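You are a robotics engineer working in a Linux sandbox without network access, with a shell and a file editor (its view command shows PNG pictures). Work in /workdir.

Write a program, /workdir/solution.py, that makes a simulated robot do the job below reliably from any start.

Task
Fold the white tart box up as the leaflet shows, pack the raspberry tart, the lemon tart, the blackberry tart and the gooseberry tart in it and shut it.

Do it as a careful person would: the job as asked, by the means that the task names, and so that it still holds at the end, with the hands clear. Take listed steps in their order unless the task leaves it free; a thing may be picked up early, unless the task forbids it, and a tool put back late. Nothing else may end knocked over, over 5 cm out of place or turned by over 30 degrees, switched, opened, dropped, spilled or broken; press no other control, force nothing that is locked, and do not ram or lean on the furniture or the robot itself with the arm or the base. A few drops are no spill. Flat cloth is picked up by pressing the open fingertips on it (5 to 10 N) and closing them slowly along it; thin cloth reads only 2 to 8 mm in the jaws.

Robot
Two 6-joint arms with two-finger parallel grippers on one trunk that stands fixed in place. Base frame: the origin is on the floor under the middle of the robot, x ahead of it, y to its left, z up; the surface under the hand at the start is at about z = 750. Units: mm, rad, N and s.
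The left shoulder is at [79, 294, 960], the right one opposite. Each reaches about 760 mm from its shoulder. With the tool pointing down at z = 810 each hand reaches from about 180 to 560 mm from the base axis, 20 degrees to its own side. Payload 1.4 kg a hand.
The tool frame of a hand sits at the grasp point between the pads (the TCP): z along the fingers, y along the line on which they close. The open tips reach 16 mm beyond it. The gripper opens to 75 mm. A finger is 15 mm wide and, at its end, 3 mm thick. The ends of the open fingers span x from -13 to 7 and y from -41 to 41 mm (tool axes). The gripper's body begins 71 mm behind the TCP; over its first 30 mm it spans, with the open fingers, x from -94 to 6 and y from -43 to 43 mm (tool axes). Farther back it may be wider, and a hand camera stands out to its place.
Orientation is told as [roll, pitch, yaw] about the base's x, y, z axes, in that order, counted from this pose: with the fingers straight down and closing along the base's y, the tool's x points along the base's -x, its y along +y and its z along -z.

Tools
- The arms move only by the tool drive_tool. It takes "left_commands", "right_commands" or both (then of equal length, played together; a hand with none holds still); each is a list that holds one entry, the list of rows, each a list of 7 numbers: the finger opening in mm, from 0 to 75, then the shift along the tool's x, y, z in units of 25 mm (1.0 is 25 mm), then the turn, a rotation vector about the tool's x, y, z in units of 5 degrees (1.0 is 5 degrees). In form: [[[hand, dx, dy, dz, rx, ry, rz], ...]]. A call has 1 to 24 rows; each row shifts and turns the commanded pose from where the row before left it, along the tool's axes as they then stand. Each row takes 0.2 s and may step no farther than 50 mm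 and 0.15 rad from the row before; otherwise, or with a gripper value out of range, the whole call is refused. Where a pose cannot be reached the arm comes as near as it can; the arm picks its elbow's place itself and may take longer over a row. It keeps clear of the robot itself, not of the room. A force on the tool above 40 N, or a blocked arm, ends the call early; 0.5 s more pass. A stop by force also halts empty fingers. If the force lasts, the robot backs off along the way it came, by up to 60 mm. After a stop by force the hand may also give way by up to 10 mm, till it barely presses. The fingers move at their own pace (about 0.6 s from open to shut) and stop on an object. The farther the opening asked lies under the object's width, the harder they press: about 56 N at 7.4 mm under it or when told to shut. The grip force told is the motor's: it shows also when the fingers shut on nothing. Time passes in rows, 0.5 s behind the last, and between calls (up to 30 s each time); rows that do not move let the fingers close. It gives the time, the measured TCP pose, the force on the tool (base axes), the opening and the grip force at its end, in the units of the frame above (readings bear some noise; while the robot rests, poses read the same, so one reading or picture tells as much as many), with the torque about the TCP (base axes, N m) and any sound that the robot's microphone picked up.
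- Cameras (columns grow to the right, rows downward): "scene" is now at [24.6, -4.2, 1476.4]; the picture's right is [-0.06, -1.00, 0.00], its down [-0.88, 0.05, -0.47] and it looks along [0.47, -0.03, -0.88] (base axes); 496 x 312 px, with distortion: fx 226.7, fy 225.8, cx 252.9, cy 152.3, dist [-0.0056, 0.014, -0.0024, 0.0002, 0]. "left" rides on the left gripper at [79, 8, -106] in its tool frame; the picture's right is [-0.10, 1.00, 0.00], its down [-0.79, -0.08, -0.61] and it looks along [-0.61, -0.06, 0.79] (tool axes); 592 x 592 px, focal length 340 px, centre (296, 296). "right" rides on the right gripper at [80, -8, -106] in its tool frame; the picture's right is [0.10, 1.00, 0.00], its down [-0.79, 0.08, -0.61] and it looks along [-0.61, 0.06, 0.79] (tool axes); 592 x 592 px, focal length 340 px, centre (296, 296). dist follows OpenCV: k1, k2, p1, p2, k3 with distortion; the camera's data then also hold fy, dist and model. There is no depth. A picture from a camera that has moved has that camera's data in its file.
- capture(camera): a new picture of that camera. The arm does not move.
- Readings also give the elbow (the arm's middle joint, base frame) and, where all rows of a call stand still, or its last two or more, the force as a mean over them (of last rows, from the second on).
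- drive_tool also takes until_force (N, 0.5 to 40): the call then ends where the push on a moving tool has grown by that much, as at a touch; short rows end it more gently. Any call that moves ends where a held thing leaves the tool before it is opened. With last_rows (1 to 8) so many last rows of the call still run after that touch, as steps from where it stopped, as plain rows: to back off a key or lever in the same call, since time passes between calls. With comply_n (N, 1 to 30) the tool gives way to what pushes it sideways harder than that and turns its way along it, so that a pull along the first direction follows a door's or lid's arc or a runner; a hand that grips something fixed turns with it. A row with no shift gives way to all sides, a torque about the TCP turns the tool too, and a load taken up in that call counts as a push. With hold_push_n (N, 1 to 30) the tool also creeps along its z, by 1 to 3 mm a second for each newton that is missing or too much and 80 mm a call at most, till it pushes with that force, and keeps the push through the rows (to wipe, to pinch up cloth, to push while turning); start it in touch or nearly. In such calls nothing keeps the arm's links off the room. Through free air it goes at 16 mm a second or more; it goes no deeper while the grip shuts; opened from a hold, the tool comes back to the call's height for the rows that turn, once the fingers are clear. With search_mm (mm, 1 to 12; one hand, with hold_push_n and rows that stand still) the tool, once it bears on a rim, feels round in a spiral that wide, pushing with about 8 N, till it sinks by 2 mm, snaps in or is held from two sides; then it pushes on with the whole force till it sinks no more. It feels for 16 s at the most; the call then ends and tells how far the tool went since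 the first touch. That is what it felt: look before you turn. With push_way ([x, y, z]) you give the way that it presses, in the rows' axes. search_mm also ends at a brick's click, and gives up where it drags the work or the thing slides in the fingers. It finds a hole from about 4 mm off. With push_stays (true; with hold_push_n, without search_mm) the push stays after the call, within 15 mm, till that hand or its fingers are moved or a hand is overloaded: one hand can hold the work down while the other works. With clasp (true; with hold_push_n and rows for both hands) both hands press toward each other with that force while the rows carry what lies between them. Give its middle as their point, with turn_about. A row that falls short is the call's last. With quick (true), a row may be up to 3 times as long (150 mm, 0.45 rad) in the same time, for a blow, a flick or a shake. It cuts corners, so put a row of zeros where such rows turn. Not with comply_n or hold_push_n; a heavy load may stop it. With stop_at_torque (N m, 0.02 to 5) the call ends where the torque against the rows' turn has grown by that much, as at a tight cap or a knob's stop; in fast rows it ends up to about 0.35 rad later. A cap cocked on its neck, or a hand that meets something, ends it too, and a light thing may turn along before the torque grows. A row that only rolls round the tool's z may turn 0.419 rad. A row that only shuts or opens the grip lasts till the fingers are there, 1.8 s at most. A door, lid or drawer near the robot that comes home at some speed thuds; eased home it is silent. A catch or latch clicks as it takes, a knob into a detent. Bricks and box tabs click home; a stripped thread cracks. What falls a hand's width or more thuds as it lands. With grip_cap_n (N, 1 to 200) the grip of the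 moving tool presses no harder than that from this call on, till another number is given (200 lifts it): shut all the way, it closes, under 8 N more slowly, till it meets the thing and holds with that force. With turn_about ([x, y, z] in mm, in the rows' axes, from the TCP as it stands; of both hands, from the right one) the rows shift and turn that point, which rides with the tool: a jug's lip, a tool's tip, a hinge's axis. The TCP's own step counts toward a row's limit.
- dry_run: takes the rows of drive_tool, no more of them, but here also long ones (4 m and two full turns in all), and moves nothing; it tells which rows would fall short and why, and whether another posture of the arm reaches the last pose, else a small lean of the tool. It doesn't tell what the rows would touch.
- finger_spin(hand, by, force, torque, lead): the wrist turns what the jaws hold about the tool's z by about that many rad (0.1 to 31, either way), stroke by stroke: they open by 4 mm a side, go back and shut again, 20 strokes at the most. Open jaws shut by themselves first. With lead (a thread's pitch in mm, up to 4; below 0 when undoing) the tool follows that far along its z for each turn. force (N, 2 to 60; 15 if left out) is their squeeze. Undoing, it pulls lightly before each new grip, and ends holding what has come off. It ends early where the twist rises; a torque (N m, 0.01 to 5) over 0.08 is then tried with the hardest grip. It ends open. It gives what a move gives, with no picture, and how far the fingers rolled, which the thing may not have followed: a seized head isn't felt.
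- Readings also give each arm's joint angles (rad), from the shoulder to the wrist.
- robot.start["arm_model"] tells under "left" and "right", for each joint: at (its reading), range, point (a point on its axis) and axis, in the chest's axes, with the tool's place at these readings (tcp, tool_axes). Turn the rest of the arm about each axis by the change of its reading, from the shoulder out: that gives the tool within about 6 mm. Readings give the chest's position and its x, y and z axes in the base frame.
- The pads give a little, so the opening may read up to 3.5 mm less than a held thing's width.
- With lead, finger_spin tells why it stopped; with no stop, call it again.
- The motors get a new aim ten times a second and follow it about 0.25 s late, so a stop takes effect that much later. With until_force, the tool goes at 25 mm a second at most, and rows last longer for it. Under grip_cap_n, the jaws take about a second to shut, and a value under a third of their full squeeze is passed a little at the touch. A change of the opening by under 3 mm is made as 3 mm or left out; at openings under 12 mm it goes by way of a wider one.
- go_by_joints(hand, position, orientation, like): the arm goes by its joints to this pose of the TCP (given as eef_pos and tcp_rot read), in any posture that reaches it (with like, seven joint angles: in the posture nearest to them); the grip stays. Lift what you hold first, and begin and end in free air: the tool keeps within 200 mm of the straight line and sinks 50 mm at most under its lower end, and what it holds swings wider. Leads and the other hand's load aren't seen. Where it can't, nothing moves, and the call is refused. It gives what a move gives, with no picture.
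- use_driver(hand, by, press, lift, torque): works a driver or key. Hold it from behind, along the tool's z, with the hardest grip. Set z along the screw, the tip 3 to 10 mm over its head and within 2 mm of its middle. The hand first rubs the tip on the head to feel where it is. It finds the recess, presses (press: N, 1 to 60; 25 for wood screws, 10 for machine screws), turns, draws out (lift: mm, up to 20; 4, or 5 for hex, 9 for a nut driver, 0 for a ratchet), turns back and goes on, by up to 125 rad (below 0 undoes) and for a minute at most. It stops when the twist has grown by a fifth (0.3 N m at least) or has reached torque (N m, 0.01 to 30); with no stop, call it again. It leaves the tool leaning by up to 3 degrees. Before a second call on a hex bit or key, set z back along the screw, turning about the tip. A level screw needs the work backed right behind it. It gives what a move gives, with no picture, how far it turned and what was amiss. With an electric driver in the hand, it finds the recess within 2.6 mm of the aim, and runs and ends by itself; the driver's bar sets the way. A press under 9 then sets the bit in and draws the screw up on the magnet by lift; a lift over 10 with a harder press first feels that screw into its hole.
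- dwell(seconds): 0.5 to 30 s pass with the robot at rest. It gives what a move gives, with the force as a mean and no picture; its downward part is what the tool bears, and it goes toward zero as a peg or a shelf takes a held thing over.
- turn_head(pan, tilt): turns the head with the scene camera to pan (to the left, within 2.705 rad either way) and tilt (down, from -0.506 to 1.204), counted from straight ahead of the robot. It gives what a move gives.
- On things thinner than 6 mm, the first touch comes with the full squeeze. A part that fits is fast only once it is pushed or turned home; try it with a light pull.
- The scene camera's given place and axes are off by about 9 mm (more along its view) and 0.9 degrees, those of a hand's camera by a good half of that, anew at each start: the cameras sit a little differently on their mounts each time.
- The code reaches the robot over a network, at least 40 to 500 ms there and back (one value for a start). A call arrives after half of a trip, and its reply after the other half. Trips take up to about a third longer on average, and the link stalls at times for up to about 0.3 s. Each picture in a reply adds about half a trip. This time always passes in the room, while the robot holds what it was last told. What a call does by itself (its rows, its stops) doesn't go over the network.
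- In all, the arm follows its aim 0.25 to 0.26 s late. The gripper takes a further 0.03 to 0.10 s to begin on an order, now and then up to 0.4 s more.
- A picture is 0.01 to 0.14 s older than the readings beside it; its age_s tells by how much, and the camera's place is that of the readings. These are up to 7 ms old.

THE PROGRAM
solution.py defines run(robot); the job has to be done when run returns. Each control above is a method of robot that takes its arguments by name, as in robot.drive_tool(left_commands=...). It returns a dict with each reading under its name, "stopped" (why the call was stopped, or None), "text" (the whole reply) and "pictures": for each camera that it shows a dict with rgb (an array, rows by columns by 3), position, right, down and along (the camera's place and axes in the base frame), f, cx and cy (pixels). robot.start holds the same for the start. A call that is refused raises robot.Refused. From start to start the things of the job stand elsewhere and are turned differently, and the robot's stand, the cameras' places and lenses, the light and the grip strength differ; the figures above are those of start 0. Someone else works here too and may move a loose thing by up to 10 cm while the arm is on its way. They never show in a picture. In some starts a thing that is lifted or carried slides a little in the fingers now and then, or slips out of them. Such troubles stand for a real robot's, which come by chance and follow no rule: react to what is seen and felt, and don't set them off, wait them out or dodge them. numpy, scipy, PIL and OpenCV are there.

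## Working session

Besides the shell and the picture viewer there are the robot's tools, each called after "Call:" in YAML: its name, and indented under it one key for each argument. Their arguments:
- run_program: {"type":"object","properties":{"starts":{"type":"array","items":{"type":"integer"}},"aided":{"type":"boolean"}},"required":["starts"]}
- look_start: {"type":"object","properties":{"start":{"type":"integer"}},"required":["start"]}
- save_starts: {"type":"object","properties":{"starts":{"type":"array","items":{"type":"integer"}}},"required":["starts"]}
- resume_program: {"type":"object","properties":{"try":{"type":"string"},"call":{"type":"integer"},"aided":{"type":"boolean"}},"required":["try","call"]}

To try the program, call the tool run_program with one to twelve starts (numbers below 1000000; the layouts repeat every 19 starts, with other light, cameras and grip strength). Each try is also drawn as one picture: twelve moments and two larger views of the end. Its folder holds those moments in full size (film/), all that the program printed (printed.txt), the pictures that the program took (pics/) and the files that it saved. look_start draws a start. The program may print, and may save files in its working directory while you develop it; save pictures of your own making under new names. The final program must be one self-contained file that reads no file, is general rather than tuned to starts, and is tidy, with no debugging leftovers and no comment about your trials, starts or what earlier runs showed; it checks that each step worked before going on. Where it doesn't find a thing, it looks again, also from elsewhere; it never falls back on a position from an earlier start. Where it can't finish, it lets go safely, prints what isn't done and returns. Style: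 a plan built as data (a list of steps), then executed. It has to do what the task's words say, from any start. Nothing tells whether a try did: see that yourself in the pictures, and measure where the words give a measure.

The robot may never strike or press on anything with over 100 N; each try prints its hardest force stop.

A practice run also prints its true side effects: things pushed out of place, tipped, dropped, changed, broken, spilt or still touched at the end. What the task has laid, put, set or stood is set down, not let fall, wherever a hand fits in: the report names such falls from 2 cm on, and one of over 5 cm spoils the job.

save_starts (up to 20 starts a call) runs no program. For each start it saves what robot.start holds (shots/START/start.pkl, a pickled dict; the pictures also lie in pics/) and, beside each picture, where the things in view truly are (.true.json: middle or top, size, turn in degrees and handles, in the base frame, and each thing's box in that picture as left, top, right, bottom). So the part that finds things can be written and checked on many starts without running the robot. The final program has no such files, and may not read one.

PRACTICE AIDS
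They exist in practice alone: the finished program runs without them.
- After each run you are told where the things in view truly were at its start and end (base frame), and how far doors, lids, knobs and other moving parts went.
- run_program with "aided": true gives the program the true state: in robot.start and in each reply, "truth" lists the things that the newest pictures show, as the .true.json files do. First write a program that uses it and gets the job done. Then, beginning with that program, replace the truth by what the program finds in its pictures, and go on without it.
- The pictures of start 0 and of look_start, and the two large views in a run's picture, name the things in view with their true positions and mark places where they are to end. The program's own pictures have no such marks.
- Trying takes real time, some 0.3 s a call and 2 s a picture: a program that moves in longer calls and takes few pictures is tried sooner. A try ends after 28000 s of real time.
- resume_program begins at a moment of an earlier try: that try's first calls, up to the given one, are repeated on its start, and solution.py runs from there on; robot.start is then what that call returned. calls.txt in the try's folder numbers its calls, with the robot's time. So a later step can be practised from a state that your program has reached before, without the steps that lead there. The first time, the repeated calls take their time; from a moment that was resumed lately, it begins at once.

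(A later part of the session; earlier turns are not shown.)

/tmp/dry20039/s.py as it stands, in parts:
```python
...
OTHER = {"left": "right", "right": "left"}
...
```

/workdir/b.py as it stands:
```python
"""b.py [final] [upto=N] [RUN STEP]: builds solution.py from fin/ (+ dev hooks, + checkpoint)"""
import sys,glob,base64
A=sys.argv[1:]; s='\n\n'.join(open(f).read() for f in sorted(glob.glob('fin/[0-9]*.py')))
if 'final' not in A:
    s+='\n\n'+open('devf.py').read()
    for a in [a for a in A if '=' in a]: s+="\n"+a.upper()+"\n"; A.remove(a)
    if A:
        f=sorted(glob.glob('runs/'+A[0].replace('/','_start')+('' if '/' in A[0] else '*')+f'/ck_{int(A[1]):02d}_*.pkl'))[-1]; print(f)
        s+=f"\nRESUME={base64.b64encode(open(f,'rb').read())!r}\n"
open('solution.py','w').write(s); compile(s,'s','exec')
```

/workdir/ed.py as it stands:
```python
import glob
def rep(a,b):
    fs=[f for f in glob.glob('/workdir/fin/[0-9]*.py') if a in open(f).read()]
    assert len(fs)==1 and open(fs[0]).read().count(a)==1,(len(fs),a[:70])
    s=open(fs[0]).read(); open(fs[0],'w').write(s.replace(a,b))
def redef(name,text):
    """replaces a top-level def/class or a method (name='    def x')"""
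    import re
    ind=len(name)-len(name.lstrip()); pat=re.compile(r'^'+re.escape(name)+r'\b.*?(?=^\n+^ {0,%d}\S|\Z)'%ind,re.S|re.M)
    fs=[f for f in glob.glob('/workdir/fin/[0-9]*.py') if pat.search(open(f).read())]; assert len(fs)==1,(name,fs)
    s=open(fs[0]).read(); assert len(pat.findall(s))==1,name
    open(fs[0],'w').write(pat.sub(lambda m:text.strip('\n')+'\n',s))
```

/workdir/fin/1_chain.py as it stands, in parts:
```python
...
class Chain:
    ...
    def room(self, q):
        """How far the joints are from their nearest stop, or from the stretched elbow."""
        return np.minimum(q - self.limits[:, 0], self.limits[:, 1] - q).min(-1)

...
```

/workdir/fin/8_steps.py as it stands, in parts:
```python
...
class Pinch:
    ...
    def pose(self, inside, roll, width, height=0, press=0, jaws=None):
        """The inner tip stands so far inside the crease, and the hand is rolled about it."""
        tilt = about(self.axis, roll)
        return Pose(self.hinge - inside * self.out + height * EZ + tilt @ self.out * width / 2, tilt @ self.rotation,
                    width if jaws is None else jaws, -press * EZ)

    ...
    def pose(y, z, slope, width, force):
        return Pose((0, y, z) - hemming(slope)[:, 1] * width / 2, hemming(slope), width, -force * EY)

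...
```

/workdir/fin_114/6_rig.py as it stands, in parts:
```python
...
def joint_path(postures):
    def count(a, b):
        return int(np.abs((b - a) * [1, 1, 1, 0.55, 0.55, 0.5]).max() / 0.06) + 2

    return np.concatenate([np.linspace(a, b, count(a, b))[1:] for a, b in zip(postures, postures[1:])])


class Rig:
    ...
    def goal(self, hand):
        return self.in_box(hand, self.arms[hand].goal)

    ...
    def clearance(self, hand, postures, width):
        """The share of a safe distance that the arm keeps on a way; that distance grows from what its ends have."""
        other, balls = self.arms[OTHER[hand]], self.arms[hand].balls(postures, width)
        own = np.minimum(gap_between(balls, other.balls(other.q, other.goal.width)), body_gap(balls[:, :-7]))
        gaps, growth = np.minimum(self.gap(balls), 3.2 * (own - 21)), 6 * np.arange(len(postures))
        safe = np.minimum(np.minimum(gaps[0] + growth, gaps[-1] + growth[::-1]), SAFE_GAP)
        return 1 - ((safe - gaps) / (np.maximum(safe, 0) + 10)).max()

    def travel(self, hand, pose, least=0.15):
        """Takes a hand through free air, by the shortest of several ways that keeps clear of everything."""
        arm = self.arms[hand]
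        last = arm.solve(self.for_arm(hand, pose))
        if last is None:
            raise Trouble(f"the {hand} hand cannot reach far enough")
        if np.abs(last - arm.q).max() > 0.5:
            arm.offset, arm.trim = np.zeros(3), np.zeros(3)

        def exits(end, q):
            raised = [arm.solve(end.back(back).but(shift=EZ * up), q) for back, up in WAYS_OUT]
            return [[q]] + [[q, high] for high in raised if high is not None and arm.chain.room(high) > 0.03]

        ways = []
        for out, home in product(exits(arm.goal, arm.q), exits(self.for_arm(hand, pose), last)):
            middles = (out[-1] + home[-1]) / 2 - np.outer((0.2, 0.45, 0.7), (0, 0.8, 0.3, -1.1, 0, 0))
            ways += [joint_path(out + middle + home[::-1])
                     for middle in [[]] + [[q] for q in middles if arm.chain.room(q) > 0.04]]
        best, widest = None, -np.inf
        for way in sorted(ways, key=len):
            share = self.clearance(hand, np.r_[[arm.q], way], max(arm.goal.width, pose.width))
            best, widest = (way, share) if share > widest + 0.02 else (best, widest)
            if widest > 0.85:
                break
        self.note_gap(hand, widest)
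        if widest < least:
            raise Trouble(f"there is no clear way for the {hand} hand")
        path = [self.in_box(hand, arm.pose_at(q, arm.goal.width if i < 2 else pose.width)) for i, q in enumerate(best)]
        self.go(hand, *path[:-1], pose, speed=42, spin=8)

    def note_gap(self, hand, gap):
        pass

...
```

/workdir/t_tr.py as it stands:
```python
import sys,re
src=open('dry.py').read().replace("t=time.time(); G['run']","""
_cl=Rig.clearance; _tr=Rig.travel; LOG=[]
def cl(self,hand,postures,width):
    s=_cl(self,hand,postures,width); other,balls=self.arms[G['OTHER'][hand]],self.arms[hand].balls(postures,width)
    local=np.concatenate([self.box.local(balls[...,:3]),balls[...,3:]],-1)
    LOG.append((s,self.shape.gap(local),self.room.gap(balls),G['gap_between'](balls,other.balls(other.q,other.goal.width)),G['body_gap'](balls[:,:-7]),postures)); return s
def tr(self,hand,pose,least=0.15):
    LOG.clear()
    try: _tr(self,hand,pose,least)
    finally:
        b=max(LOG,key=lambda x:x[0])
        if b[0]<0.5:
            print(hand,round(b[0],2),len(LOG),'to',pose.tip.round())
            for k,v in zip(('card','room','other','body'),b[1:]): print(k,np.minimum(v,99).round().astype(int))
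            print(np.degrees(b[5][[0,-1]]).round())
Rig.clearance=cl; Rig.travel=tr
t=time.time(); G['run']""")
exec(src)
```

```bash
cd /workdir && sed -n 22,243p fin/1_chain.py | grep -n "" | sed -n '95,222p' | cut -d: -f2- ; grep -n "def gap" -A22 fin/2_card.py
```

```text
        self.width, self.push = float(width), np.array(push, float)

    def but(self, tip=None, width=None, push=None, shift=(0, 0, 0)):
        return Pose(np.add(self.tip if tip is None else tip, shift), self.rotation,
                    self.width if width is None else width, self.push if push is None else push)

    def back(self, length):
        """The same pose, drawn back along the fingers."""
        return self.but(shift=-length * self.rotation[:, 2])

    def toward(self, other, share):
        rotation = self.rotation @ turn(rotvec(self.rotation.T @ other.rotation) * share)
        return Pose(self.tip + (other.tip - self.tip) * share, rotation,
                    self.width + (other.width - self.width) * share, self.push + (other.push - self.push) * share)

    def seen_from(self, frame, own):
        """This pose of the frame own, told in another frame."""
        change = frame.rotation.T @ own.rotation
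        return Pose(frame.local(own.world(self.tip)), change @ self.rotation, self.width, change @ self.push)

    def balls(self):
        """The hand, and the wrist whichever way it is bent."""
        balls = np.r_[hand_balls(self.width + 3), [(-44, 0, -168, 48)]]
        return placed(balls, self.tip - self.rotation @ TIP, self.rotation)


def read_pose(reply, hand):
    rotation = Rotation.from_euler("xyz", reply[hand + "_tcp_rot"]).as_matrix() @ DOWN
    return np.array(reply[hand + "_eef_pos"], float), rotation


class Chain:
    """The kinematics of one arm as its motors read it."""

    JOINTS = [0, 1, 3, 4, 5, 6]
    # The give of each joint in rad per N m: in its motor, which the readings show, and behind it, which they don't.
    GIVE = np.array([1 / 300] * 3 + [1 / 11] * 3)
    HIDDEN_GIVE = np.array([0.0012, 0.0012, 0.0016, 0.0065, 0.0065, 0.0065])
    # How far friction lets each joint trail its command.
    FRICTION = np.array([0.0005, 0.003, 0.003, 0.008, 0.009, 0.009])

    def __init__(self, start, hand):
        model = start["arm_model"][hand]
        axes, origin = np.array(start["chest axes"]).T, np.array(start["chest position"])
        self.at = np.array(model["at"])[self.JOINTS]
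        self.limits = np.array(model["range"])[self.JOINTS]
        self.limits[2, 0] = 0.4
        self.points = np.array(model["point"])[self.JOINTS] @ axes.T + origin
        self.axes = np.array(model["axis"])[self.JOINTS] @ axes.T
        self.axes /= np.linalg.norm(self.axes, axis=1)[:, None]
        self.skews = np.cross(np.eye(3), self.axes[:, None])
        self.tcp = axes @ np.array(model["tcp"]) + origin
        self.tool = orthonormal(axes @ np.array(model["tool_axes"]).T)

    def forward(self, q):
        """TCP position and rotation, and each joint's point and axis, for one posture or many."""
        angles = (q - self.at)[..., None, None]
        turns = np.eye(3) + np.sin(angles) * self.skews + (1 - np.cos(angles)) * (self.skews @ self.skews)
        rotation, shift = np.eye(3), np.zeros(3)
        points, axes = np.empty(q.shape + (3,)), np.empty(q.shape + (3,))
        for i in range(6):
            points[..., i, :], axes[..., i, :] = rotation @ self.points[i] + shift, rotation @ self.axes[i]
            rotation = rotation @ turns[..., i, :, :]
            shift = points[..., i, :] - rotation @ self.points[i]
        return rotation @ self.tcp + shift, rotation @ self.tool, points, axes

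    def step(self, q, to):
        """The TCP's shift and turn from one posture to another, in the tool's axes."""
        (start, end), (axes, rotation) = self.forward(np.array([q, to]))[:2]
        return np.r_[(end - start) @ axes, rotvec(axes.T @ rotation)]

    def inverse(self, position, rotation, q):
        """The joint angles near q for a TCP pose, or None."""
        q = np.array(q, float)
        for _ in range(25):
            p, r, points, axes = self.forward(q)
            miss = np.r_[(position - p) / 200, rotvec(rotation @ r.T)]
            if np.abs(miss).max() < 2e-4:
                return q
            jac = np.r_[np.cross(axes, p - points).T / 200, axes.T]
            step = np.linalg.solve(jac.T @ jac + 1e-4 * np.eye(6), jac.T @ miss)
            q += step * min(1.0, 0.5 / np.abs(step).max())
            q[2] = max(q[2], 0.3)
        return None

    def postures(self, positions, rotations):
        """The joint angles for many TCP poses at once, in closed form."""
        tcp, tool, points, axes = self.forward(np.zeros(6))
        side = axes[0, 2]
        centre = np.array([points[5, 0], points[0, 1], points[5, 2]])
        upper, fore, last = points[2] - points[1], points[3] - points[2], centre[2] - points[3, 2]
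        wrist = positions + rotations @ (tool.T @ (centre - tcp))
        out = wrist - points[0]
        azimuth = np.arctan2(out[..., 1], out[..., 0])
        c, s = np.cos(azimuth)[..., None], np.sin(azimuth)[..., None]
        ahead, up = c * rotations[..., 0, :] + s * rotations[..., 1, :], rotations[..., 2, :]
        sideways = side * (c * rotations[..., 1, :] - s * rotations[..., 0, :])
        pitch = np.arctan2(ahead[..., 2], up[..., 2]) % (2 * np.pi)
        roll = np.arctan2(up[..., 0] * np.sin(pitch) - ahead[..., 0] * np.cos(pitch),
                          ahead[..., 1] * np.cos(pitch) - up[..., 1] * np.sin(pitch))
        roll = (np.pi - side * (np.pi / 2 + roll)) % (2 * np.pi) - np.pi
        far = np.hypot(out[..., 0], out[..., 1]) - last * np.sin(pitch) - (points[1, 0] - points[0, 0])
        high = wrist[..., 2] - last * np.cos(pitch) - points[1, 2]
        a, b = np.hypot(upper[0], upper[2]), np.hypot(fore[0], fore[2])
        bend = np.arccos(np.clip((far ** 2 + high ** 2 - a * a - b * b) / (2 * a * b), -1, 1))
        shoulder = np.arctan2(far, high) - np.arctan2(b * np.sin(bend), a + b * np.cos(bend))
        elbow = bend - np.arctan2(fore[0], fore[2])
        swing = np.arccos(np.clip(sideways[..., 2], -1, 1))
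        return np.stack([azimuth * side, shoulder, elbow, pitch - shoulder - elbow, swing, roll], -1)

    def room(self, q):
        """How far the joints are from their nearest stop, or from the stretched elbow."""
        return np.minimum(q - self.limits[:, 0], self.limits[:, 1] - q).min(-1)

    def effort(self, q, push):
        """The joints' torques with which the finger tips push with this force."""
        position, rotation, points, axes = self.forward(q)
        return np.cross(axes, position + rotation @ TIP - points) @ push / 1000

    def weight(self, q):
        """The torque of the links' weight on each joint."""
        _, rotation, points, axes = self.forward(q)
        centres = [points[1:3].mean(0), points[2:4].mean(0), points[4], points[5] + rotation[:, 2] * 45]
        torque = np.zeros(6)
        for centre, mass, last in zip(centres, (1.5, 1.0, 0.8, 0.75), (2, 3, 4, 6)):
            arm = centre - points[:last]
            torque[:last] += mass * 9.81e-3 * (arm[:, 0] * axes[:last, 1] - arm[:, 1] * axes[:last, 0])
        return torque
129:    def gap(self, balls, skip=()):
130-        """The least distance of balls from the table and from the panels that are not skipped."""
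131-        kept = [i for i, name in enumerate(PIECES) if name not in skip]
132-        rotations, shifts = map(np.array, zip(*(self.places[PIECES[i]] for i in kept)))
133-        local = (balls[..., None, :, :3] - shifts[:, None]) @ rotations
134-        edges = PIECE_EDGES[kept]
135-        beside = (local[..., :2] @ edges[..., :2].transpose(0, 2, 1) - edges[:, None, :, 2]).max(-1)
136-        apart = np.hypot(np.maximum(beside, 0), np.maximum(np.abs(local[..., 2] - CARD / 2) - CARD / 2, 0))
137-        return (np.minimum(apart.min(-2), balls[..., 2]) - balls[..., 3]).min(-1)
```

```bash
cd /workdir && python3 - <<'E'
from ed import *
rep('''        best, widest = None, -np.inf
        for way in sorted(ways, key=len):
            share = self.clearance(hand, np.r_[[arm.q], way], max(arm.goal.width, pose.width))
            best, widest = (way, share) if share > widest + 0.02 else (best, widest)
            if widest > 0.85:
                break
        self.note_gap(hand, widest)
''','''        best, widest, width = None, -np.inf, max(arm.goal.width, pose.width)
        for way in sorted(ways, key=len):
            share = self.clearance(hand, way, width)
            best, widest = (way, share) if share > widest + 0.02 else (best, widest)
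            if widest > 0.85:
                break
        if widest < 0.6:
            best, widest = self.detour(hand, best, width)
        self.note_gap(hand, widest)
''')
rep('''        other, balls = self.arms[OTHER[hand]], self.arms[hand].balls(postures, width)
''','''        postures = np.r_[[self.arms[hand].q], postures]
        other, balls = self.arms[OTHER[hand]], self.arms[hand].balls(postures, width)
''')
rep('''    def travel(self, hand, pose, least=0.15):''','''    def detour(self, hand, way, width):
        """Bends a way that passes close to something, by trial, till it keeps clearer; gives it and its clearance."""
        arm, chance, widest = self.arms[hand], np.random.default_rng(0), self.clearance(hand, way, width)
        knots = np.r_[[arm.q], way][np.linspace(0, len(way), 5).round().astype(int)]
        for _ in range(250):
            tried = knots + np.outer((0, *chance.random(3), 0), chance.normal(0, 0.15, 6))
            if widest < 0.7 and (arm.chain.room(tried) >= np.minimum(arm.chain.room(knots), 0.15)).all():
                if (share := self.clearance(hand, joint_path(tried), width)) > widest + 0.01:
                    knots, way, widest = tried, joint_path(tried), share
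        return way, widest

    def travel(self, hand, pose, least=0.15):''')
E
sed -i 's/s=_cl(self,hand,postures,width); other/s=_cl(self,hand,postures,width); postures=np.r_[[self.arms[hand].q],postures]; other/' t_tr.py; sed -i 's/b\[0\]<0.5/b[0]<0.8/' t_tr.py; python3 t_tr.py 114/6 19 | head -14;  (for s in 4 6 8 11 15 17 18; do echo L$s; Q=1 timeout 280 python3 dry.py L$s 0 2>&1 | grep -v "^4 \* choose" | tail -8; done) 
```

```text
== 19 shut the lid #560 t1469
* best_place [348,-137,5]->[350,-155,8] hint(410, -130, 0) worth[15,17,17,20] space-5
* choose right comfort30 cost0 near side al0 lean0 f-1
* choose left comfort51 cost3 z[26,0,-97] x[-97,0,-26] at[0,61,100]
* choose right comfort16 cost5 z[64,45,-62] x[-54,84,5] at[-20,2,102]
* choose left comfort20 cost3 z[0,-84,-54] x[0,54,-84] at[0,96,34]
* choose right comfort74 cost0 z[0,42,-91] x[0,91,42] at[0,-97,38]
* choose right comfort58 cost0 z[0,0,-100] x[-100,0,0] at[0,58,51]
!! The box is folded, packed and shut.
== end #602 t1595
 cpu 5
L4
0 return _carry_out(rig, step)
0 File "/tmp/dry21132/s.py", line 2447, in carry_out
0 step.action(rig, *step.arguments)
0 ~~~~~~~~~~~^^^^^^^^^^^^^^^^^^^^^^
0 File "/workdir/dry.py", line 45, in setup
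0 v=rig.view('scene'); room=rig.room=G['Room'](v,rig.box,rig.shape); sh=T['small baking sheet']; rig.sheet=G['Fr
0 ~^^^^^^^^^^^^^^^^^^^^^^
 cpu 0
L6
0 return _carry_out(rig, step)
0 File "/tmp/dry21140/s.py", line 2447, in carry_out
0 step.action(rig, *step.arguments)
0 ~~~~~~~~~~~^^^^^^^^^^^^^^^^^^^^^^
0 File "/workdir/dry.py", line 45, in setup
0 v=rig.view('scene'); room=rig.room=G['Room'](v,rig.box,rig.shape); sh=T['small baking sheet']; rig.sheet=G['Fr
0 ~^^^^^^^^^^^^^^^^^^^^^^
 cpu 0
L8
10 * choose right comfort-121 cost0 near wing al0 lean0 f1
14 * best_route left comfort4 cost6 at[36,-37,11]
15 * best_route left comfort4 cost5 at[-33,-36,11]
16 * best_route left comfort4 cost5 at[34,32,11]
17 * best_route left comfort4 cost2 at[-31,34,12]
19 ! travel share right 0.67
19 !! The box is folded, packed and shut.
 cpu 68
L11
0 return _carry_out(rig, step)
0 File "/tmp/dry21156/s.py", line 2447, in carry_out
0 step.action(rig, *step.arguments)
0 ~~~~~~~~~~~^^^^^^^^^^^^^^^^^^^^^^
0 File "/workdir/dry.py", line 45, in setup
0 v=rig.view('scene'); room=rig.room=G['Room'](v,rig.box,rig.shape); sh=T['small baking sheet']; rig.sheet=G['Fr
0 ~^^^^^^^^^^^^^^^^^^^^^^
 cpu 0
L15
16 * best_route right comfort4 cost4 at[33,31,11]
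17 * best_route right comfort4 cost4 at[-34,32,11]
19 ! tight right arms504 joints20.0 body98 things-12 at[-218,-278,180]
19 ! tight right arms217 joints20.0 body98 things-12 at[-218,-278,180]
19 ! tight left arms504 joints20.0 body98 things-1 at[-330,514,180]
19 !! The box is folded, packed and shut.
19 ! tight right arms504 joints20.0 body98 things-12 at[-218,-278,180]
 cpu 106
L17
13 * best_place [475,-110,-18]->[410,-105,-8] worth[14,16,16,18,20,17,18,20] space-5 8s
14 * best_route left comfort4 cost6 at[35,-37,11]
15 * best_route left comfort4 cost4 at[-33,-36,11]
16 * best_route left comfort4 cost4 at[34,32,11]
17 * best_route left comfort4 cost2 at[-35,33,11]
19 ! travel share right 0.69
19 !! The box is folded, packed and shut.
 cpu 71
L18
13 * best_place [385,-135,-2]->[380,-155,-8] worth[5,20,16,19,19,17,4,20] space21
14 * best_route right comfort4 cost19 at[35,-39,12]
15 * best_route right comfort4 cost1 at[-36,-38,12]
16 * best_route right comfort4 cost9 at[36,35,12]
17 * best_route right comfort4 cost1 at[-36,34,12]
19 * best_place [380,-155,-8]->[380,-155,-8] worth[19,17,4,20] space21
19 !! The box is folded, packed and shut.
 cpu 69
```

```bash
cd /workdir && python3 b.py tries=99
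```

```text
(no output)
```

Call:
run_program:
  starts: [15,10,17,16,7,3]
  aided: true

```text
start 15: the program ran to its end; ended at 1192 s after 456 calls; force stops 1, the hardest at 40 N; side effects: none; picture: runs/115_start15/film.png
truly, at the start (base frame, mm): white tart box middle [446.0, -288.0, 751.0], turned -176.0 degrees; raspberry tart middle [290.0, 58.0, 763.0], turned -29.0 degrees; white tart box inside top [446.0, -290.0, 753.0], turned -176.0 degrees; lemon tart middle [365.0, 16.0, 763.0], turned -29.0 degrees; blackberry tart middle [331.0, 133.0, 763.0], turned -29.0 degrees; gooseberry tart middle [406.0, 92.0, 763.0], turned -29.0 degrees; small baking sheet middle [348.0, 75.0, 755.0], turned -29.0 degrees; white tart box right side middle [335.0, -297.0, 751.0], turned to 0.0 degrees (shut 90.0, open 0.0); white tart box right front ear middle [326.0, -180.0, 751.0], turned to -0.0 degrees (shut 90.0, open 0.0); white tart box inner wall middle [433.0, -117.0, 751.0], turned to 0.0 degrees (shut 90.0, open 0.0); white tart box front wall middle [437.0, -173.0, 751.0], turned to -0.0 degrees (shut 90.0, open 0.0); white tart box wall top middle [435.0, -145.0, 751.0], turned to -0.0 degrees (shut 90.0, open 0.0); white tart box right back ear middle [344.0, -412.0, 751.0], turned to 0.0 degrees (shut 90.0, open 0.0); white tart box back wall middle [455.0, -404.0, 751.0], turned to -0.0 degrees (shut 90.0, open 0.0); white tart box left side middle [557.0, -280.0, 751.0], turned to 0.0 degrees (shut 90.0, open 0.0); white tart box left front ear middle [548.0, -163.0, 751.0], turned to -0.0 degrees (shut 90.0, open 0.0)
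truly, at the end (base frame, mm): white tart box middle [400.0, -134.0, 751.0], turned 178.0 degrees; raspberry tart middle [290.0, 58.0, 763.0], turned -29.0 degrees; white tart box inside top [400.0, -136.0, 753.0], turned 178.0 degrees; lemon tart middle [365.0, 17.0, 763.0], turned -29.0 degrees; blackberry tart middle [331.0, 133.0, 763.0], turned -29.0 degrees; gooseberry tart middle [406.0, 92.0, 763.0], turned -29.0 degrees; white tart box right lid wing middle [309.0, -327.0, 846.0], turned to 80.9 degrees (shut 90.0, open 0.0); white tart box lid flap middle [392.0, -425.0, 889.0], turned to 0.9 degrees (shut 90.0, open 0.0); white tart box lid middle [394.0, -337.0, 829.0], turned to -1.1 degrees (shut 90.0, open 0.0); white tart box right back ear middle [339.0, -222.0, 775.0], turned to 87.3 degrees (shut 90.0, open 0.0); white tart box left lid wing middle [484.0, -333.0, 845.0], turned to 66.8 degrees (shut 90.0, open 0.0); white tart box back wall middle [397.0, -246.0, 766.0], turned to 35.3 degrees (shut 90.0, open 0.0); white tart box right side middle [314.0, -132.0, 776.0], turned to 91.1 degrees (shut 90.0, open 0.0); white tart box left back ear middle [456.0, -225.0, 776.0], turned to 87.1 degrees (shut 90.0, open 0.0); white tart box left side middle [486.0, -136.0, 776.0], turned to 90.5 degrees (shut 90.0, open 0.0); small baking sheet middle [348.0, 75.0, 755.0], turned -29.0 degrees
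truly, parts that move: white tart box right side turns from 90 (shut) to 0 (open) degrees: 0 at the start, 0 to 149.1 on the way, 91.1 at the end; white tart box right front ear turns from 90 (shut) to 0 (open) degrees: -0 at the start, -31.8 to 140.3 on the way, 89.6 at the end; white tart box inner wall turns from 90 (shut) to 0 (open) degrees: 0 at the start, 0 to 107.9 on the way, 99.6 at the end; white tart box front wall turns from 90 (shut) to 0 (open) degrees: -0 at the start, -2.7 to 90.6 on the way, 89.5 at the end; white tart box wall top turns from 90 (shut) to 0 (open) degrees: -0 at the start, -0.1 to 98.7 on the way, 79.4 at the end; white tart box right back ear turns from 90 (shut) to 0 (open) degrees: 0 at the start, -32.4 to 148 on the way, 87.3 at the end; white tart box back wall turns from 90 (shut) to 0 (open) degrees: -0 at the start, -2.1 to 90.6 on the way, 35.3 at the end; white tart box left side turns from 90 (shut) to 0 (open) degrees: 0 at the start, 0 to 150.2 on the way, 90.5 at the end
stand one side up: stopped in row 14 (right hand): the force on the tool passed its limit at 40 N (the readings are from after the stop); the commanded pose is now the measured one
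turn the four ears in: the near front ear is not in the jaws
Not done: press the near wing in; press the far wing in; fold the flap in; set the box ready; pack the raspberry tart; pack the lemon tart; pack the blackberry tart; pack the gooseberry tart; see that all four are in; shut the lid

start 10: the program ran to its end; ended at 1817 s after 645 calls; force stops 0; side effects: none; picture: runs/115_start10/film.png
truly, at the start (base frame, mm): white tart box middle [380.0, -71.0, 751.0], turned 178.0 degrees; raspberry tart middle [383.0, 230.0, 763.0], turned -15.0 degrees; white tart box inside top [380.0, -73.0, 753.0], turned 178.0 degrees; lemon tart middle [466.0, 207.0, 763.0], turned -15.0 degrees; blackberry tart middle [405.0, 313.0, 763.0], turned -15.0 degrees; gooseberry tart middle [488.0, 291.0, 763.0], turned -15.0 degrees; white tart box right side middle [269.0, -67.0, 751.0], turned to 0.0 degrees (shut 90.0, open 0.0); white tart box right front ear middle [273.0, 50.0, 751.0], turned to -0.0 degrees (shut 90.0, open 0.0); small baking sheet middle [435.0, 260.0, 755.0], turned -15.0 degrees; white tart box right back ear middle [264.0, -183.0, 751.0], turned to 0.0 degrees (shut 90.0, open 0.0); white tart box front wall middle [384.0, 45.0, 751.0], turned to -0.0 degrees (shut 90.0, open 0.0); white tart box inner wall middle [386.0, 100.0, 751.0], turned to 0.0 degrees (shut 90.0, open 0.0); white tart box wall top middle [385.0, 73.0, 751.0], turned to -0.0 degrees (shut 90.0, open 0.0); white tart box back wall middle [375.0, -187.0, 751.0], turned to -0.0 degrees (shut 90.0, open 0.0); white tart box left side middle [491.0, -76.0, 751.0], turned to 0.0 degrees (shut 90.0, open 0.0); white tart box left front ear middle [495.0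, 42.0, 751.0], turned to -0.0 degrees (shut 90.0, open 0.0)
truly, at the end (base frame, mm): white tart box middle [443.0, -157.0, 751.0], turned 168.0 degrees; raspberry tart middle [473.0, -199.0, 762.0], turned -13.0 degrees; white tart box inside top [443.0, -159.0, 753.0], turned 168.0 degrees; lemon tart middle [402.0, -189.0, 762.0], turned -14.0 degrees; blackberry tart middle [488.0, -127.0, 762.0], turned 1.0 degrees; gooseberry tart middle [420.0, -121.0, 762.0], turned -15.0 degrees; white tart box right lid wing middle [326.0, -291.0, 872.0], turned to 74.4 degrees (shut 90.0, open 0.0); white tart box lid flap middle [402.0, -354.0, 955.0], turned to 53.5 degrees (shut 90.0, open 0.0); white tart box lid middle [409.0, -323.0, 861.0], turned to 19.3 degrees (shut 90.0, open 0.0); white tart box right back ear middle [367.0, -232.0, 777.0], turned to 88.2 degrees (shut 90.0, open 0.0); white tart box left lid wing middle [491.0, -324.0, 873.0], turned to 92.9 degrees (shut 90.0, open 0.0); white tart box back wall middle [421.0, -265.0, 768.0], turned to 42.3 degrees (shut 90.0, open 0.0); small baking sheet middle [435.0, 260.0, 755.0], turned -15.0 degrees; white tart box right side middle [358.0, -139.0, 776.0], turned to 88.7 degrees (shut 90.0, open 0.0); white tart box left back ear middle [482.0, -256.0, 775.0], turned to 88.7 degrees (shut 90.0, open 0.0); white tart box left side middle [527.0, -174.0, 776.0], turned to 91.5 degrees (shut 90.0, open 0.0)
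truly, parts that move: white tart box right side turns from 90 (shut) to 0 (open) degrees: 0 at the start, 0 to 147.9 on the way, 88.7 at the end; white tart box right front ear turns from 90 (shut) to 0 (open) degrees: -0 at the start, -27.8 to 138.5 on the way, 89.6 at the end; white tart box right back ear turns from 90 (shut) to 0 (open) degrees: 0 at the start, -27.8 to 149.4 on the way, 88.2 at the end; white tart box front wall turns from 90 (shut) to 0 (open) degrees: -0 at the start, -2 to 90.6 on the way, 89.5 at the end; white tart box inner wall turns from 90 (shut) to 0 (open) degrees: 0 at the start, 0 to 108.9 on the way, 98.9 at the end; white tart box wall top turns from 90 (shut) to 0 (open) degrees: -0 at the start, -0.2 to 111.4 on the way, 80.2 at the end; white tart box back wall turns from 90 (shut) to 0 (open) degrees: -0 at the start, -2 to 90.6 on the way, 42.3 at the end; white tart box left side turns from 90 (shut) to 0 (open) degrees: 0 at the start, 0 to 151 on the way, 91.5 at the end
shut the lid: a wing has caught on the box
shut the lid: a wing has caught on the box
shut the lid: a wing has caught on the box
shut the lid: a wing has caught on the box
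shut the lid: the front wall is not where it should be
Not done: shut the lid

start 17: the program ran to its end; ended at 1562 s after 540 calls; force stops 1, the hardest at 48 N; side effects: none; picture: runs/115_start17/film.png
truly, at the start (base frame, mm): white tart box middle [457.0, -79.0, 751.0], turned -172.0 degrees; raspberry tart middle [543.0, 308.0, 763.0], turned -175.0 degrees; white tart box inside top [457.0, -81.0, 753.0], turned -172.0 degrees; lemon tart middle [458.0, 300.0, 763.0], turned -175.0 degrees; blackberry tart middle [551.0, 222.0, 763.0], turned -175.0 degrees; gooseberry tart middle [465.0, 215.0, 763.0], turned -175.0 degrees; white tart box right side middle [347.0, -95.0, 751.0], turned to 0.0 degrees (shut 90.0, open 0.0); white tart box right front ear middle [330.0, 21.0, 751.0], turned to -0.0 degrees (shut 90.0, open 0.0); white tart box right back ear middle [364.0, -210.0, 751.0], turned to 0.0 degrees (shut 90.0, open 0.0); white tart box front wall middle [440.0, 36.0, 751.0], turned to -0.0 degrees (shut 90.0, open 0.0); white tart box wall top middle [436.0, 64.0, 751.0], turned to -0.0 degrees (shut 90.0, open 0.0); white tart box back wall middle [474.0, -194.0, 751.0], turned to -0.0 degrees (shut 90.0, open 0.0); white tart box inner wall middle [432.0, 91.0, 751.0], turned to 0.0 degrees (shut 90.0, open 0.0); small baking sheet middle [504.0, 261.0, 755.0], turned -175.0 degrees; white tart box left side middle [567.0, -63.0, 751.0], turned to 0.0 degrees (shut 90.0, open 0.0); white tart box right lid wing middle [391.0, -322.0, 751.0], turned to 0.0 degrees (shut 90.0, open 0.0)
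truly, at the end (base frame, mm): white tart box middle [403.0, -138.0, 751.0], turned 179.0 degrees; gooseberry tart middle [371.0, -108.0, 762.0], turned 158.0 degrees; white tart box back wall middle [401.0, -230.0, 776.0], turned to 89.9 degrees (shut 90.0, open 0.0); white tart box right lid wing middle [322.0, -138.0, 781.0], turned to 92.5 degrees (shut 90.0, open 0.0); white tart box right side middle [317.0, -137.0, 776.0], turned to 90.1 degrees (shut 90.0, open 0.0); small baking sheet middle [505.0, 261.0, 755.0], turned -175.0 degrees; white tart box lid middle [403.0, -143.0, 801.0], turned to 90.0 degrees (shut 90.0, open 0.0); white tart box left lid wing middle [503.0, -142.0, 807.0], turned to -18.4 degrees (shut 90.0, open 0.0); white tart box left side middle [490.0, -140.0, 776.0], turned to 89.1 degrees (shut 90.0, open 0.0); white tart box wall top middle [405.0, -50.0, 801.0], turned to 79.7 degrees (shut 90.0, open 0.0); white tart box lid flap middle [405.0, -57.0, 780.0], turned to 90.1 degrees (shut 90.0, open 0.0); white tart box inner wall middle [405.0, -54.0, 778.0], turned to 99.3 degrees (shut 90.0, open 0.0); white tart box front wall middle [405.0, -47.0, 776.0], turned to 89.5 degrees (shut 90.0, open 0.0)
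truly, parts that move: white tart box right side turns from 90 (shut) to 0 (open) degrees: 0 at the start, 0 to 148 on the way, 90.1 at the end; white tart box right front ear turns from 90 (shut) to 0 (open) degrees: -0 at the start, -27.8 to 139.5 on the way, 89.6 at the end; white tart box right back ear turns from 90 (shut) to 0 (open) degrees: 0 at the start, -27.8 to 149 on the way, 89.6 at the end; white tart box front wall turns from 90 (shut) to 0 (open) degrees: -0 at the start, -3.2 to 90.6 on the way, 89.5 at the end; white tart box wall top turns from 90 (shut) to 0 (open) degrees: -0 at the start, -0 to 109.8 on the way, 79.7 at the end; white tart box back wall turns from 90 (shut) to 0 (open) degrees: -0 at the start, -2.2 to 90.8 on the way, 89.9 at the end; white tart box inner wall turns from 90 (shut) to 0 (open) degrees: 0 at the start, 0 to 111.8 on the way, 99.3 at the end; white tart box left side turns from 90 (shut) to 0 (open) degrees: 0 at the start, 0 to 151.1 on the way, 89.1 at the end
shut the lid: a wing has caught on the box
The box is folded, packed and shut.

start 16: the program ran to its end; ended at 1604 s after 610 calls; force stops 0; side effects: none; picture: runs/115_start16/film.png
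truly, at the start (base frame, mm): white tart box middle [296.0, -219.0, 751.0], turned 164.0 degrees; raspberry tart middle [491.0, 167.0, 763.0], turned -167.0 degrees; white tart box inside top [296.0, -220.0, 753.0], turned 164.0 degrees; lemon tart middle [407.0, 148.0, 763.0], turned -167.0 degrees; blackberry tart middle [511.0, 84.0, 763.0], turned -167.0 degrees; gooseberry tart middle [427.0, 64.0, 763.0], turned -167.0 degrees; white tart box right front ear middle [221.0, -76.0, 751.0], turned to -0.0 degrees (shut 90.0, open 0.0); white tart box front wall middle [327.0, -107.0, 751.0], turned to -0.0 degrees (shut 90.0, open 0.0); white tart box wall top middle [335.0, -80.0, 751.0], turned to -0.0 degrees (shut 90.0, open 0.0); white tart box inner wall middle [342.0, -53.0, 751.0], turned to 0.0 degrees (shut 90.0, open 0.0); white tart box right side middle [189.0, -189.0, 751.0], turned to 0.0 degrees (shut 90.0, open 0.0); white tart box left front ear middle [435.0, -135.0, 751.0], turned to -0.0 degrees (shut 90.0, open 0.0); white tart box left side middle [403.0, -248.0, 751.0], turned to 0.0 degrees (shut 90.0, open 0.0); white tart box right back ear middle [158.0, -301.0, 751.0], turned to 0.0 degrees (shut 90.0, open 0.0); white tart box back wall middle [265.0, -331.0, 751.0], turned to -0.0 degrees (shut 90.0, open 0.0); white tart box left back ear middle [372.0, -360.0, 751.0], turned to 0.0 degrees (shut 90.0, open 0.0)
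truly, at the end (base frame, mm): white tart box inside top [303.0, -103.0, 753.0], turned 177.0 degrees; white tart box back wall middle [298.0, -193.0, 776.0], turned to 87.6 degrees (shut 90.0, open 0.0); white tart box lid middle [302.0, -108.0, 797.0], turned to 94.6 degrees (shut 90.0, open 0.0); white tart box right lid wing middle [221.0, -102.0, 778.0], turned to 91.1 degrees (shut 90.0, open 0.0); white tart box right side middle [217.0, -97.0, 776.0], turned to 91.5 degrees (shut 90.0, open 0.0); white tart box left side middle [388.0, -105.0, 776.0], turned to 91.5 degrees (shut 90.0, open 0.0); small baking sheet middle [459.0, 116.0, 755.0], turned -167.0 degrees; white tart box wall top middle [307.0, -12.0, 801.0], turned to 81.8 degrees (shut 90.0, open 0.0); white tart box lid flap middle [306.0, -20.0, 774.0], turned to 84.3 degrees (shut 90.0, open 0.0); white tart box inner wall middle [306.0, -16.0, 777.0], turned to 98.0 degrees (shut 90.0, open 0.0); white tart box right front ear middle [250.0, -10.0, 775.0], turned to 89.6 degrees (shut 90.0, open 0.0); white tart box front wall middle [307.0, -9.0, 776.0], turned to 89.5 degrees (shut 90.0, open 0.0)
truly, parts that move: white tart box right front ear turns from 90 (shut) to 0 (open) degrees: -0 at the start, -27.8 to 138.9 on the way, 89.6 at the end; white tart box front wall turns from 90 (shut) to 0 (open) degrees: -0 at the start, -1.9 to 90.5 on the way, 89.5 at the end; white tart box wall top turns from 90 (shut) to 0 (open) degrees: -0 at the start, -0.2 to 101.4 on the way, 81.8 at the end; white tart box inner wall turns from 90 (shut) to 0 (open) degrees: 0 at the start, 0 to 103.6 on the way, 98 at the end; white tart box right side turns from 90 (shut) to 0 (open) degrees: 0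 at the start, 0 to 147.7 on the way, 91.5 at the end; white tart box left front ear turns from 90 (shut) to 0 (open) degrees: -0 at the start, -35.3 to 138.9 on the way, 89.6 at the end; white tart box left side turns from 90 (shut) to 0 (open) degrees: 0 at the start, 0 to 149.9 on the way, 91.5 at the end; white tart box right back ear turns from 90 (shut) to 0 (open) degrees: 0 at the start, -27.8 to 148.5 on the way, 89.5 at the end
The box is folded, packed and shut.

start 7: the program ran to its end; ended at 871 s after 317 calls; force stops 0; side effects: none; picture: runs/115_start7/film.png
truly, at the start (base frame, mm): white tart box middle [378.0, -173.0, 751.0], turned -153.0 degrees; raspberry tart middle [341.0, 102.0, 763.0], turned 66.0 degrees; white tart box inside top [379.0, -175.0, 753.0], turned -153.0 degrees; lemon tart middle [376.0, 181.0, 763.0], turned 66.0 degrees; blackberry tart middle [262.0, 137.0, 763.0], turned 66.0 degrees; gooseberry tart middle [297.0, 216.0, 763.0], turned 66.0 degrees; small baking sheet middle [319.0, 159.0, 755.0], turned 66.0 degrees; white tart box wall top middle [313.0, -45.0, 751.0], turned to -0.0 degrees (shut 90.0, open 0.0); white tart box inner wall middle [300.0, -20.0, 751.0], turned to 0.0 degrees (shut 90.0, open 0.0); white tart box front wall middle [325.0, -69.0, 751.0], turned to -0.0 degrees (shut 90.0, open 0.0); white tart box right front ear middle [226.0, -119.0, 751.0], turned to -0.0 degrees (shut 90.0, open 0.0); white tart box right side middle [279.0, -223.0, 751.0], turned to 0.0 degrees (shut 90.0, open 0.0); white tart box left front ear middle [424.0, -18.0, 751.0], turned to -0.0 degrees (shut 90.0, open 0.0); white tart box left side middle [477.0, -123.0, 751.0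], turned to 0.0 degrees (shut 90.0, open 0.0); white tart box back wall middle [431.0, -277.0, 751.0], turned to -0.0 degrees (shut 90.0, open 0.0); white tart box right back ear middle [332.0, -327.0, 751.0], turned to 0.0 degrees (shut 90.0, open 0.0)
truly, at the end (base frame, mm): white tart box middle [382.0, -220.0, 752.0], turned -179.0 degrees; raspberry tart middle [341.0, 102.0, 763.0], turned 66.0 degrees; white tart box inside top [382.0, -222.0, 753.0], turned -179.0 degrees; lemon tart middle [376.0, 181.0, 763.0], turned 66.0 degrees; blackberry tart middle [262.0, 137.0, 763.0], turned 66.0 degrees; gooseberry tart middle [297.0, 216.0, 763.0], turned 66.0 degrees; white tart box right lid wing middle [283.0, -452.0, 752.0], turned to 0.4 degrees (shut 90.0, open 0.0); white tart box right back ear middle [323.0, -310.0, 777.0], turned to 87.9 degrees (shut 90.0, open 0.0); white tart box right side middle [294.0, -221.0, 776.0], turned to 88.5 degrees (shut 90.0, open 0.0); white tart box lid middle [384.0, -447.0, 751.0], turned to 0.0 degrees (shut 90.0, open 0.0); white tart box back wall middle [383.0, -336.0, 751.0], turned to -0.0 degrees (shut 90.0, open 0.0); white tart box left back ear middle [442.0, -308.0, 776.0], turned to 88.5 degrees (shut 90.0, open 0.0); white tart box lid flap middle [386.0, -554.0, 752.0], turned to 0.0 degrees (shut 90.0, open 0.0); small baking sheet middle [319.0, 159.0, 755.0], turned 66.0 degrees; white tart box left lid wing middle [485.0, -449.0, 752.0], turned to 0.1 degrees (shut 90.0, open 0.0); white tart box right front ear middle [322.0, -128.0, 777.0], turned to 80.6 degrees (shut 90.0, open 0.0)
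truly, parts that move: white tart box wall top turns from 90 (shut) to 0 (open) degrees: -0 at the start, -0.2 to 0.8 on the way, -0 at the end; white tart box inner wall turns from 90 (shut) to 0 (open) degrees: 0 at the start, 0 to 1.5 on the way, 0 at the end; white tart box front wall turns from 90 (shut) to 0 (open) degrees: -0 at the start, -1.9 to 1.3 on the way, 0 at the end; white tart box right front ear turns from 90 (shut) to 0 (open) degrees: -0 at the start, -30.3 to 137.4 on the way, 80.6 at the end; white tart box right side turns from 90 (shut) to 0 (open) degrees: 0 at the start, 0 to 148.8 on the way, 88.5 at the end; white tart box left front ear turns from 90 (shut) to 0 (open) degrees: -0 at the start, -34.9 to 140 on the way, 82.2 at the end; white tart box left side turns from 90 (shut) to 0 (open) degrees: 0 at the start, 0 to 149.8 on the way, 88.9 at the end; white tart box back wall turns from 90 (shut) to 0 (open) degrees: -0 at the start, -1.7 to 0.5 on the way, -0 at the end
stand the other side up: the near side is not in the jaws
turn the four ears in: the near back ear is not in the jaws
turn the four ears in: the near back ear is not in the jaws
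turn the four ears in: the near back ear is not in the jaws
turn the four ears in: the near back ear is not in the jaws
Not done: turn the four ears in; raise the front wall; lock the inner wall; raise the back wall; start the near wing; start the far wing; press the near wing in; press the far wing in; fold the flap in; set the box ready; pack the raspberry tart; pack the lemon tart; pack the blackberry tart; pack the gooseberry tart; see that all four are in; shut the lid

start 3: the program ran to its end; ended at 1483 s after 545 calls; force stops 0; side effects: none; picture: runs/115_start3/film.png
truly, at the start (base frame, mm): white tart box middle [463.0, -73.0, 751.0], turned 161.0 degrees; raspberry tart middle [415.0, 320.0, 763.0], turned -170.0 degrees; white tart box inside top [463.0, -75.0, 753.0], turned 161.0 degrees; lemon tart middle [331.0, 304.0, 763.0], turned -170.0 degrees; blackberry tart middle [431.0, 235.0, 763.0], turned -170.0 degrees; gooseberry tart middle [346.0, 219.0, 763.0], turned -170.0 degrees; white tart box right side middle [359.0, -36.0, 751.0], turned to 0.0 degrees (shut 90.0, open 0.0); white tart box right back ear middle [320.0, -146.0, 751.0], turned to 0.0 degrees (shut 90.0, open 0.0); white tart box right front ear middle [398.0, 74.0, 751.0], turned to -0.0 degrees (shut 90.0, open 0.0); small baking sheet middle [381.0, 270.0, 755.0], turned -170.0 degrees; white tart box back wall middle [425.0, -183.0, 751.0], turned to -0.0 degrees (shut 90.0, open 0.0); white tart box right lid wing middle [291.0, -257.0, 751.0], turned to 0.0 degrees (shut 90.0, open 0.0); white tart box front wall middle [502.0, 36.0, 751.0], turned to -0.0 degrees (shut 90.0, open 0.0); white tart box wall top middle [511.0, 63.0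, 751.0], turned to -0.0 degrees (shut 90.0, open 0.0); white tart box inner wall middle [521.0, 88.0, 751.0], turned to 0.0 degrees (shut 90.0, open 0.0); white tart box lid middle [388.0, -288.0, 751.0], turned to 0.0 degrees (shut 90.0, open 0.0)
truly, at the end (base frame, mm): white tart box middle [397.0, -76.0, 751.0], turned 164.0 degrees; gooseberry tart middle [375.0, -37.0, 762.0], turned 160.0 degrees; small baking sheet middle [381.0, 270.0, 755.0], turned -170.0 degrees; white tart box back wall middle [372.0, -165.0, 776.0], turned to 87.6 degrees (shut 90.0, open 0.0); white tart box lid middle [395.0, -83.0, 797.0], turned to 94.6 degrees (shut 90.0, open 0.0); white tart box right lid wing middle [317.0, -58.0, 778.0], turned to 88.6 degrees (shut 90.0, open 0.0); white tart box right side middle [315.0, -53.0, 776.0], turned to 91.5 degrees (shut 90.0, open 0.0); white tart box left side middle [480.0, -100.0, 776.0], turned to 90.2 degrees (shut 90.0, open 0.0)
truly, parts that move: white tart box right side turns from 90 (shut) to 0 (open) degrees: 0 at the start, 0 to 147.5 on the way, 91.5 at the end; white tart box right back ear turns from 90 (shut) to 0 (open) degrees: 0 at the start, -27.8 to 148.1 on the way, 89.5 at the end; white tart box right front ear turns from 90 (shut) to 0 (open) degrees: -0 at the start, -27.3 to 138.8 on the way, 89.6 at the end; white tart box back wall turns from 90 (shut) to 0 (open) degrees: -0 at the start, -3.1 to 90.5 on the way, 87.6 at the end; white tart box right lid wing turns from 90 (shut) to 0 (open) degrees: 0 at the start, -0.8 to 149.7 on the way, 88.6 at the end; white tart box front wall turns from 90 (shut) to 0 (open) degrees: -0 at the start, -3.7 to 90.6 on the way, 89.5 at the end; white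 tart box wall top turns from 90 (shut) to 0 (open) degrees: -0 at the start, -0.2 to 110.1 on the way, 79.9 at the end; white tart box inner wall turns from 90 (shut) to 0 (open) degrees: 0 at the start, 0 to 108.7 on the way, 99.1 at the end
The box is folded, packed and shut.
```

```bash
cd /workdir && ./N 115/15 0 999 | awk '/^== 10/{p=1} p' | ./C | cut -c1-125 | head -75
```

```text
== 10 press the near wing in #355 t931
* choose right comfort21 cost0 near wing al0 lean0 f-1
* best_place [536,-226,-80]->[370,-160,-2] hint(400, -110, -10) worth[20,20] space12
* choose right comfort97 cost1 near side al0 lean-20 f-1
#356 r g[-85,-19,80] e[1,-3,1] w56 G0 F[0,0,2]
= #357 hand r25 share1.00 len320 moved[-4,-4,-1] err[0,-13,-3] cam[0,0,1] BW=22/35
#358 r g[-85,0,28] e[0,-3,0] w56 G0 F[1,-7,0]
#359 r g[-86,0,28] e[1,-2,0] w2 G55 F[2,-6,3] B[530,-220,-80]
#361 r g[-110,-235,28] e[-3,3,2] w2 G55 F[-1,3,0] B[369,-150,-2]
#362 r g[-85,0,28] e[2,3,1] w2 G55 F[-3,0,4] B[368,-150,-1]
#363 r g[-83,-19,80] e[1,1,0] w40 G0 F[-1,0,-4]
#364 r g[-49,-85,135] e[1,2,-1] w75 G0 F[-4,-2,-1]
= #365 hand r45 share0.92 len764 moved[5,1,-1] err[7,-9,-2] cam[0,0,0]
* choose right comfort26 cost0 near wing al0 lean0 f-1
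* choose right comfort33 cost0 at[-79,-180,139]
#366 r g[-74,-213,150] e[-1,0,0] w75 G0 F[3,0,1]
= #367 hand r25 share0.96 len1112 moved[0,2,0] err[7,-7,-2] cam[0,0,0]
#368 r g[-74,-213,99] e[-2,1,1] w75 G0 F[0,-1,2]
#369 r g[-74,-213,99] e[1,0,1] w75 G0 F[-4,1,0]
#370 r g[-74,-240,3] e[-3,0,1] w74 G0 F[-2,1,9] B[368,-165,-1]z800 BW32
#371 r g[-74,-240,3] e[-2,0,1] w74 G0 F[-3,2,24]
#373 r g[-46,-240,5] e[-34,-2,13] w21 G21 F[0,2,25] B[372,-161,2]z799 NW62
#374 dwell
#375 r g[-70,-240,10] e[-4,-1,2] w69 G0 F[0,1,8] B[397,-163,1]z799 BW31 NW68
#376 r g[-74,-240,3] e[-4,-1,2] w73 G0 F[2,1,2]
#377 r g[-81,-240,11] e[1,-1,1] w39 G0 F[2,1,-2] B[398,-166,-3]z798 NW67
#378 r g[-81,-240,11] e[2,-2,2] w2 G55 F[-2,0,1] B[372,-163,-1]z798 NW92
#379 r g[-81,-210,92] e[3,1,-1] w2 G55 F[-2,-2,0] B[375,-146,-2] BW32 NW91
#380 r g[-81,-210,92] e[2,0,-1] w2 G55 F[-3,-3,0] B[375,-149,-2] BW33
#381 r g[-79,-180,139] e[4,1,-1] w40 G0 F[2,0,-1] B[378,-148,-1] BW34 NW68
#382 r g[-41,-251,255] e[1,-2,1] w75 G0 F[0,0,-2]
= #383 hand r45 share0.99 len1388 moved[8,4,1] err[5,-5,-1] cam[0,0,1] NW=71/68
* choose right comfort23 cost0 near wing al0 lean0 f-1
* best_place [383,-153,-2]->[383,-153,-2] hint(400, -110, -10) worth[20,20] space2
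* choose right comfort23 cost0 near wing al0 lean0 f-1
* choose right comfort35 cost0 at[-79,-180,136]
#384 r g[-74,-215,145] e[-3,1,1] w75 G0 F[4,-1,1]
= #385 hand r25 share0.97 len1148 moved[-1,-2,0] err[4,-7,-1] cam[0,0,-1]
#386 r g[-74,-215,96] e[-1,-1,0] w75 G0 F[0,1,2]
#387 r g[-74,-240,3] e[-5,0,1] w74 G0 F[-3,2,11] B[377,-163,-1]z800 BW32
#388 r g[-74,-240,3] e[-4,0,0] w74 G0 F[-2,6,23]
!#390 stopped in row 18 (right hand): the held thing left the tool; the commanded pose is now the measured one
#392 r g[-46,-240,5] e[-36,0,13] w20 G18 F[-1,1,29] B[380,-159,2]z799 NW63
#393 dwell
#394 r g[-70,-240,11] e[-5,0,1] w68 G0 F[1,2,12] B[416,-164,-1]z799 BW31 NW68
#395 r g[-74,-240,3] e[-6,0,1] w74 G0 F[-1,0,9] NW67
#396 r g[-81,-240,11] e[2,0,-1] w39 G0 F[0,2,-3] B[412,-167,-3]z797
#397 r g[-81,-240,11] e[2,-1,0] w2 G55 F[3,0,0] B[377,-160,0]z797 BW30 NW92
#398 r g[-81,-211,91] e[1,2,-3] w2 G55 F[-3,-2,2] B[380,-145,-1] BW31 NW91
#399 r g[-81,-211,91] e[0,1,-2] w2 G55 F[-2,0,0] B[381,-147,-1] BW32
#400 r g[-79,-180,136] e[2,1,-3] w40 G0 F[1,-1,-3] B[384,-146,0] BW33 NW68
#401 r g[-41,-251,254] e[1,-1,0] w75 G0 F[0,0,-1]
= #402 hand r45 share1.00 len1576 moved[6,4,1] err[5,-5,-1] cam[0,0,1] NW=72/68
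* choose right comfort19 cost0 near wing al0 lean0 f-1
* best_place [389,-151,-1]->[389,-151,-1] hint(400, -110, -10) worth[18,19] space2
* choose right comfort19 cost0 near wing al0 lean0 f-1
* choose right comfort33 cost0 at[-79,-182,135]
#403 r g[-74,-217,144] e[-2,-1,-2] w75 G0 F[3,0,1]
= #404 hand r25 share0.95 len1020 moved[0,-2,0] err[4,-8,-1] cam[0,0,-1]
#405 r g[-74,-216,94] e[0,1,-1] w75 G0 F[-1,0,2]
#406 r g[-74,-240,3] e[-3,1,0] w74 G0 F[-4,4,16] B[384,-160,0]z800 BW32
#407 r g[-74,-240,3] e[-2,1,0] w74 G0 F[-4,3,26]
#409 r g[-46,-240,5] e[-11,2,1] w19 G4 F[1,0,13] B[387,-157,3]z799 BW31 NW108
#410 dwell
#411 r g[-70,-240,11] e[-8,2,1] w67 G0 F[1,2,12] B[389,-157,3]z799 NW70
#412 r g[-74,-240,3] e[-9,2,1] w74 G0 F[-1,3,12]
#413 r g[-81,-240,11] e[2,0,-2] w39 G0 F[0,1,-3] B[388,-157,3]z798
#414 r g[-81,-240,11] e[1,0,-1] w2 G55 F[1,1,0] B[387,-161,0]z798 NW92
#415 r g[-81,-212,89] e[2,3,-3] w2 G55 F[-2,-3,0] B[389,-145,0] BW33 NW91
#416 r g[-81,-212,89] e[1,2,-2] w2 G56 F[-4,-2,1] B[390,-147,-1]
#417 r g[-79,-182,135] e[2,0,-1] w40 G0 F[1,0,-3] B[391,-147,0] BW34 NW70
#418 r g[-41,-207,175] e[0,-3,-1] w75 G0 F[0,1,-2]
= #419 hand r45 share0.96 len632 moved[7,-1,0] err[4,-8,-1] cam[0,0,0] NW=74/70
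* choose right comfort17 cost0 near wing al0 lean0 f-1
* best_place [395,-155,-1]->[395,-155,-1] hint(400, -110, -10) worth[16,18] space7
```

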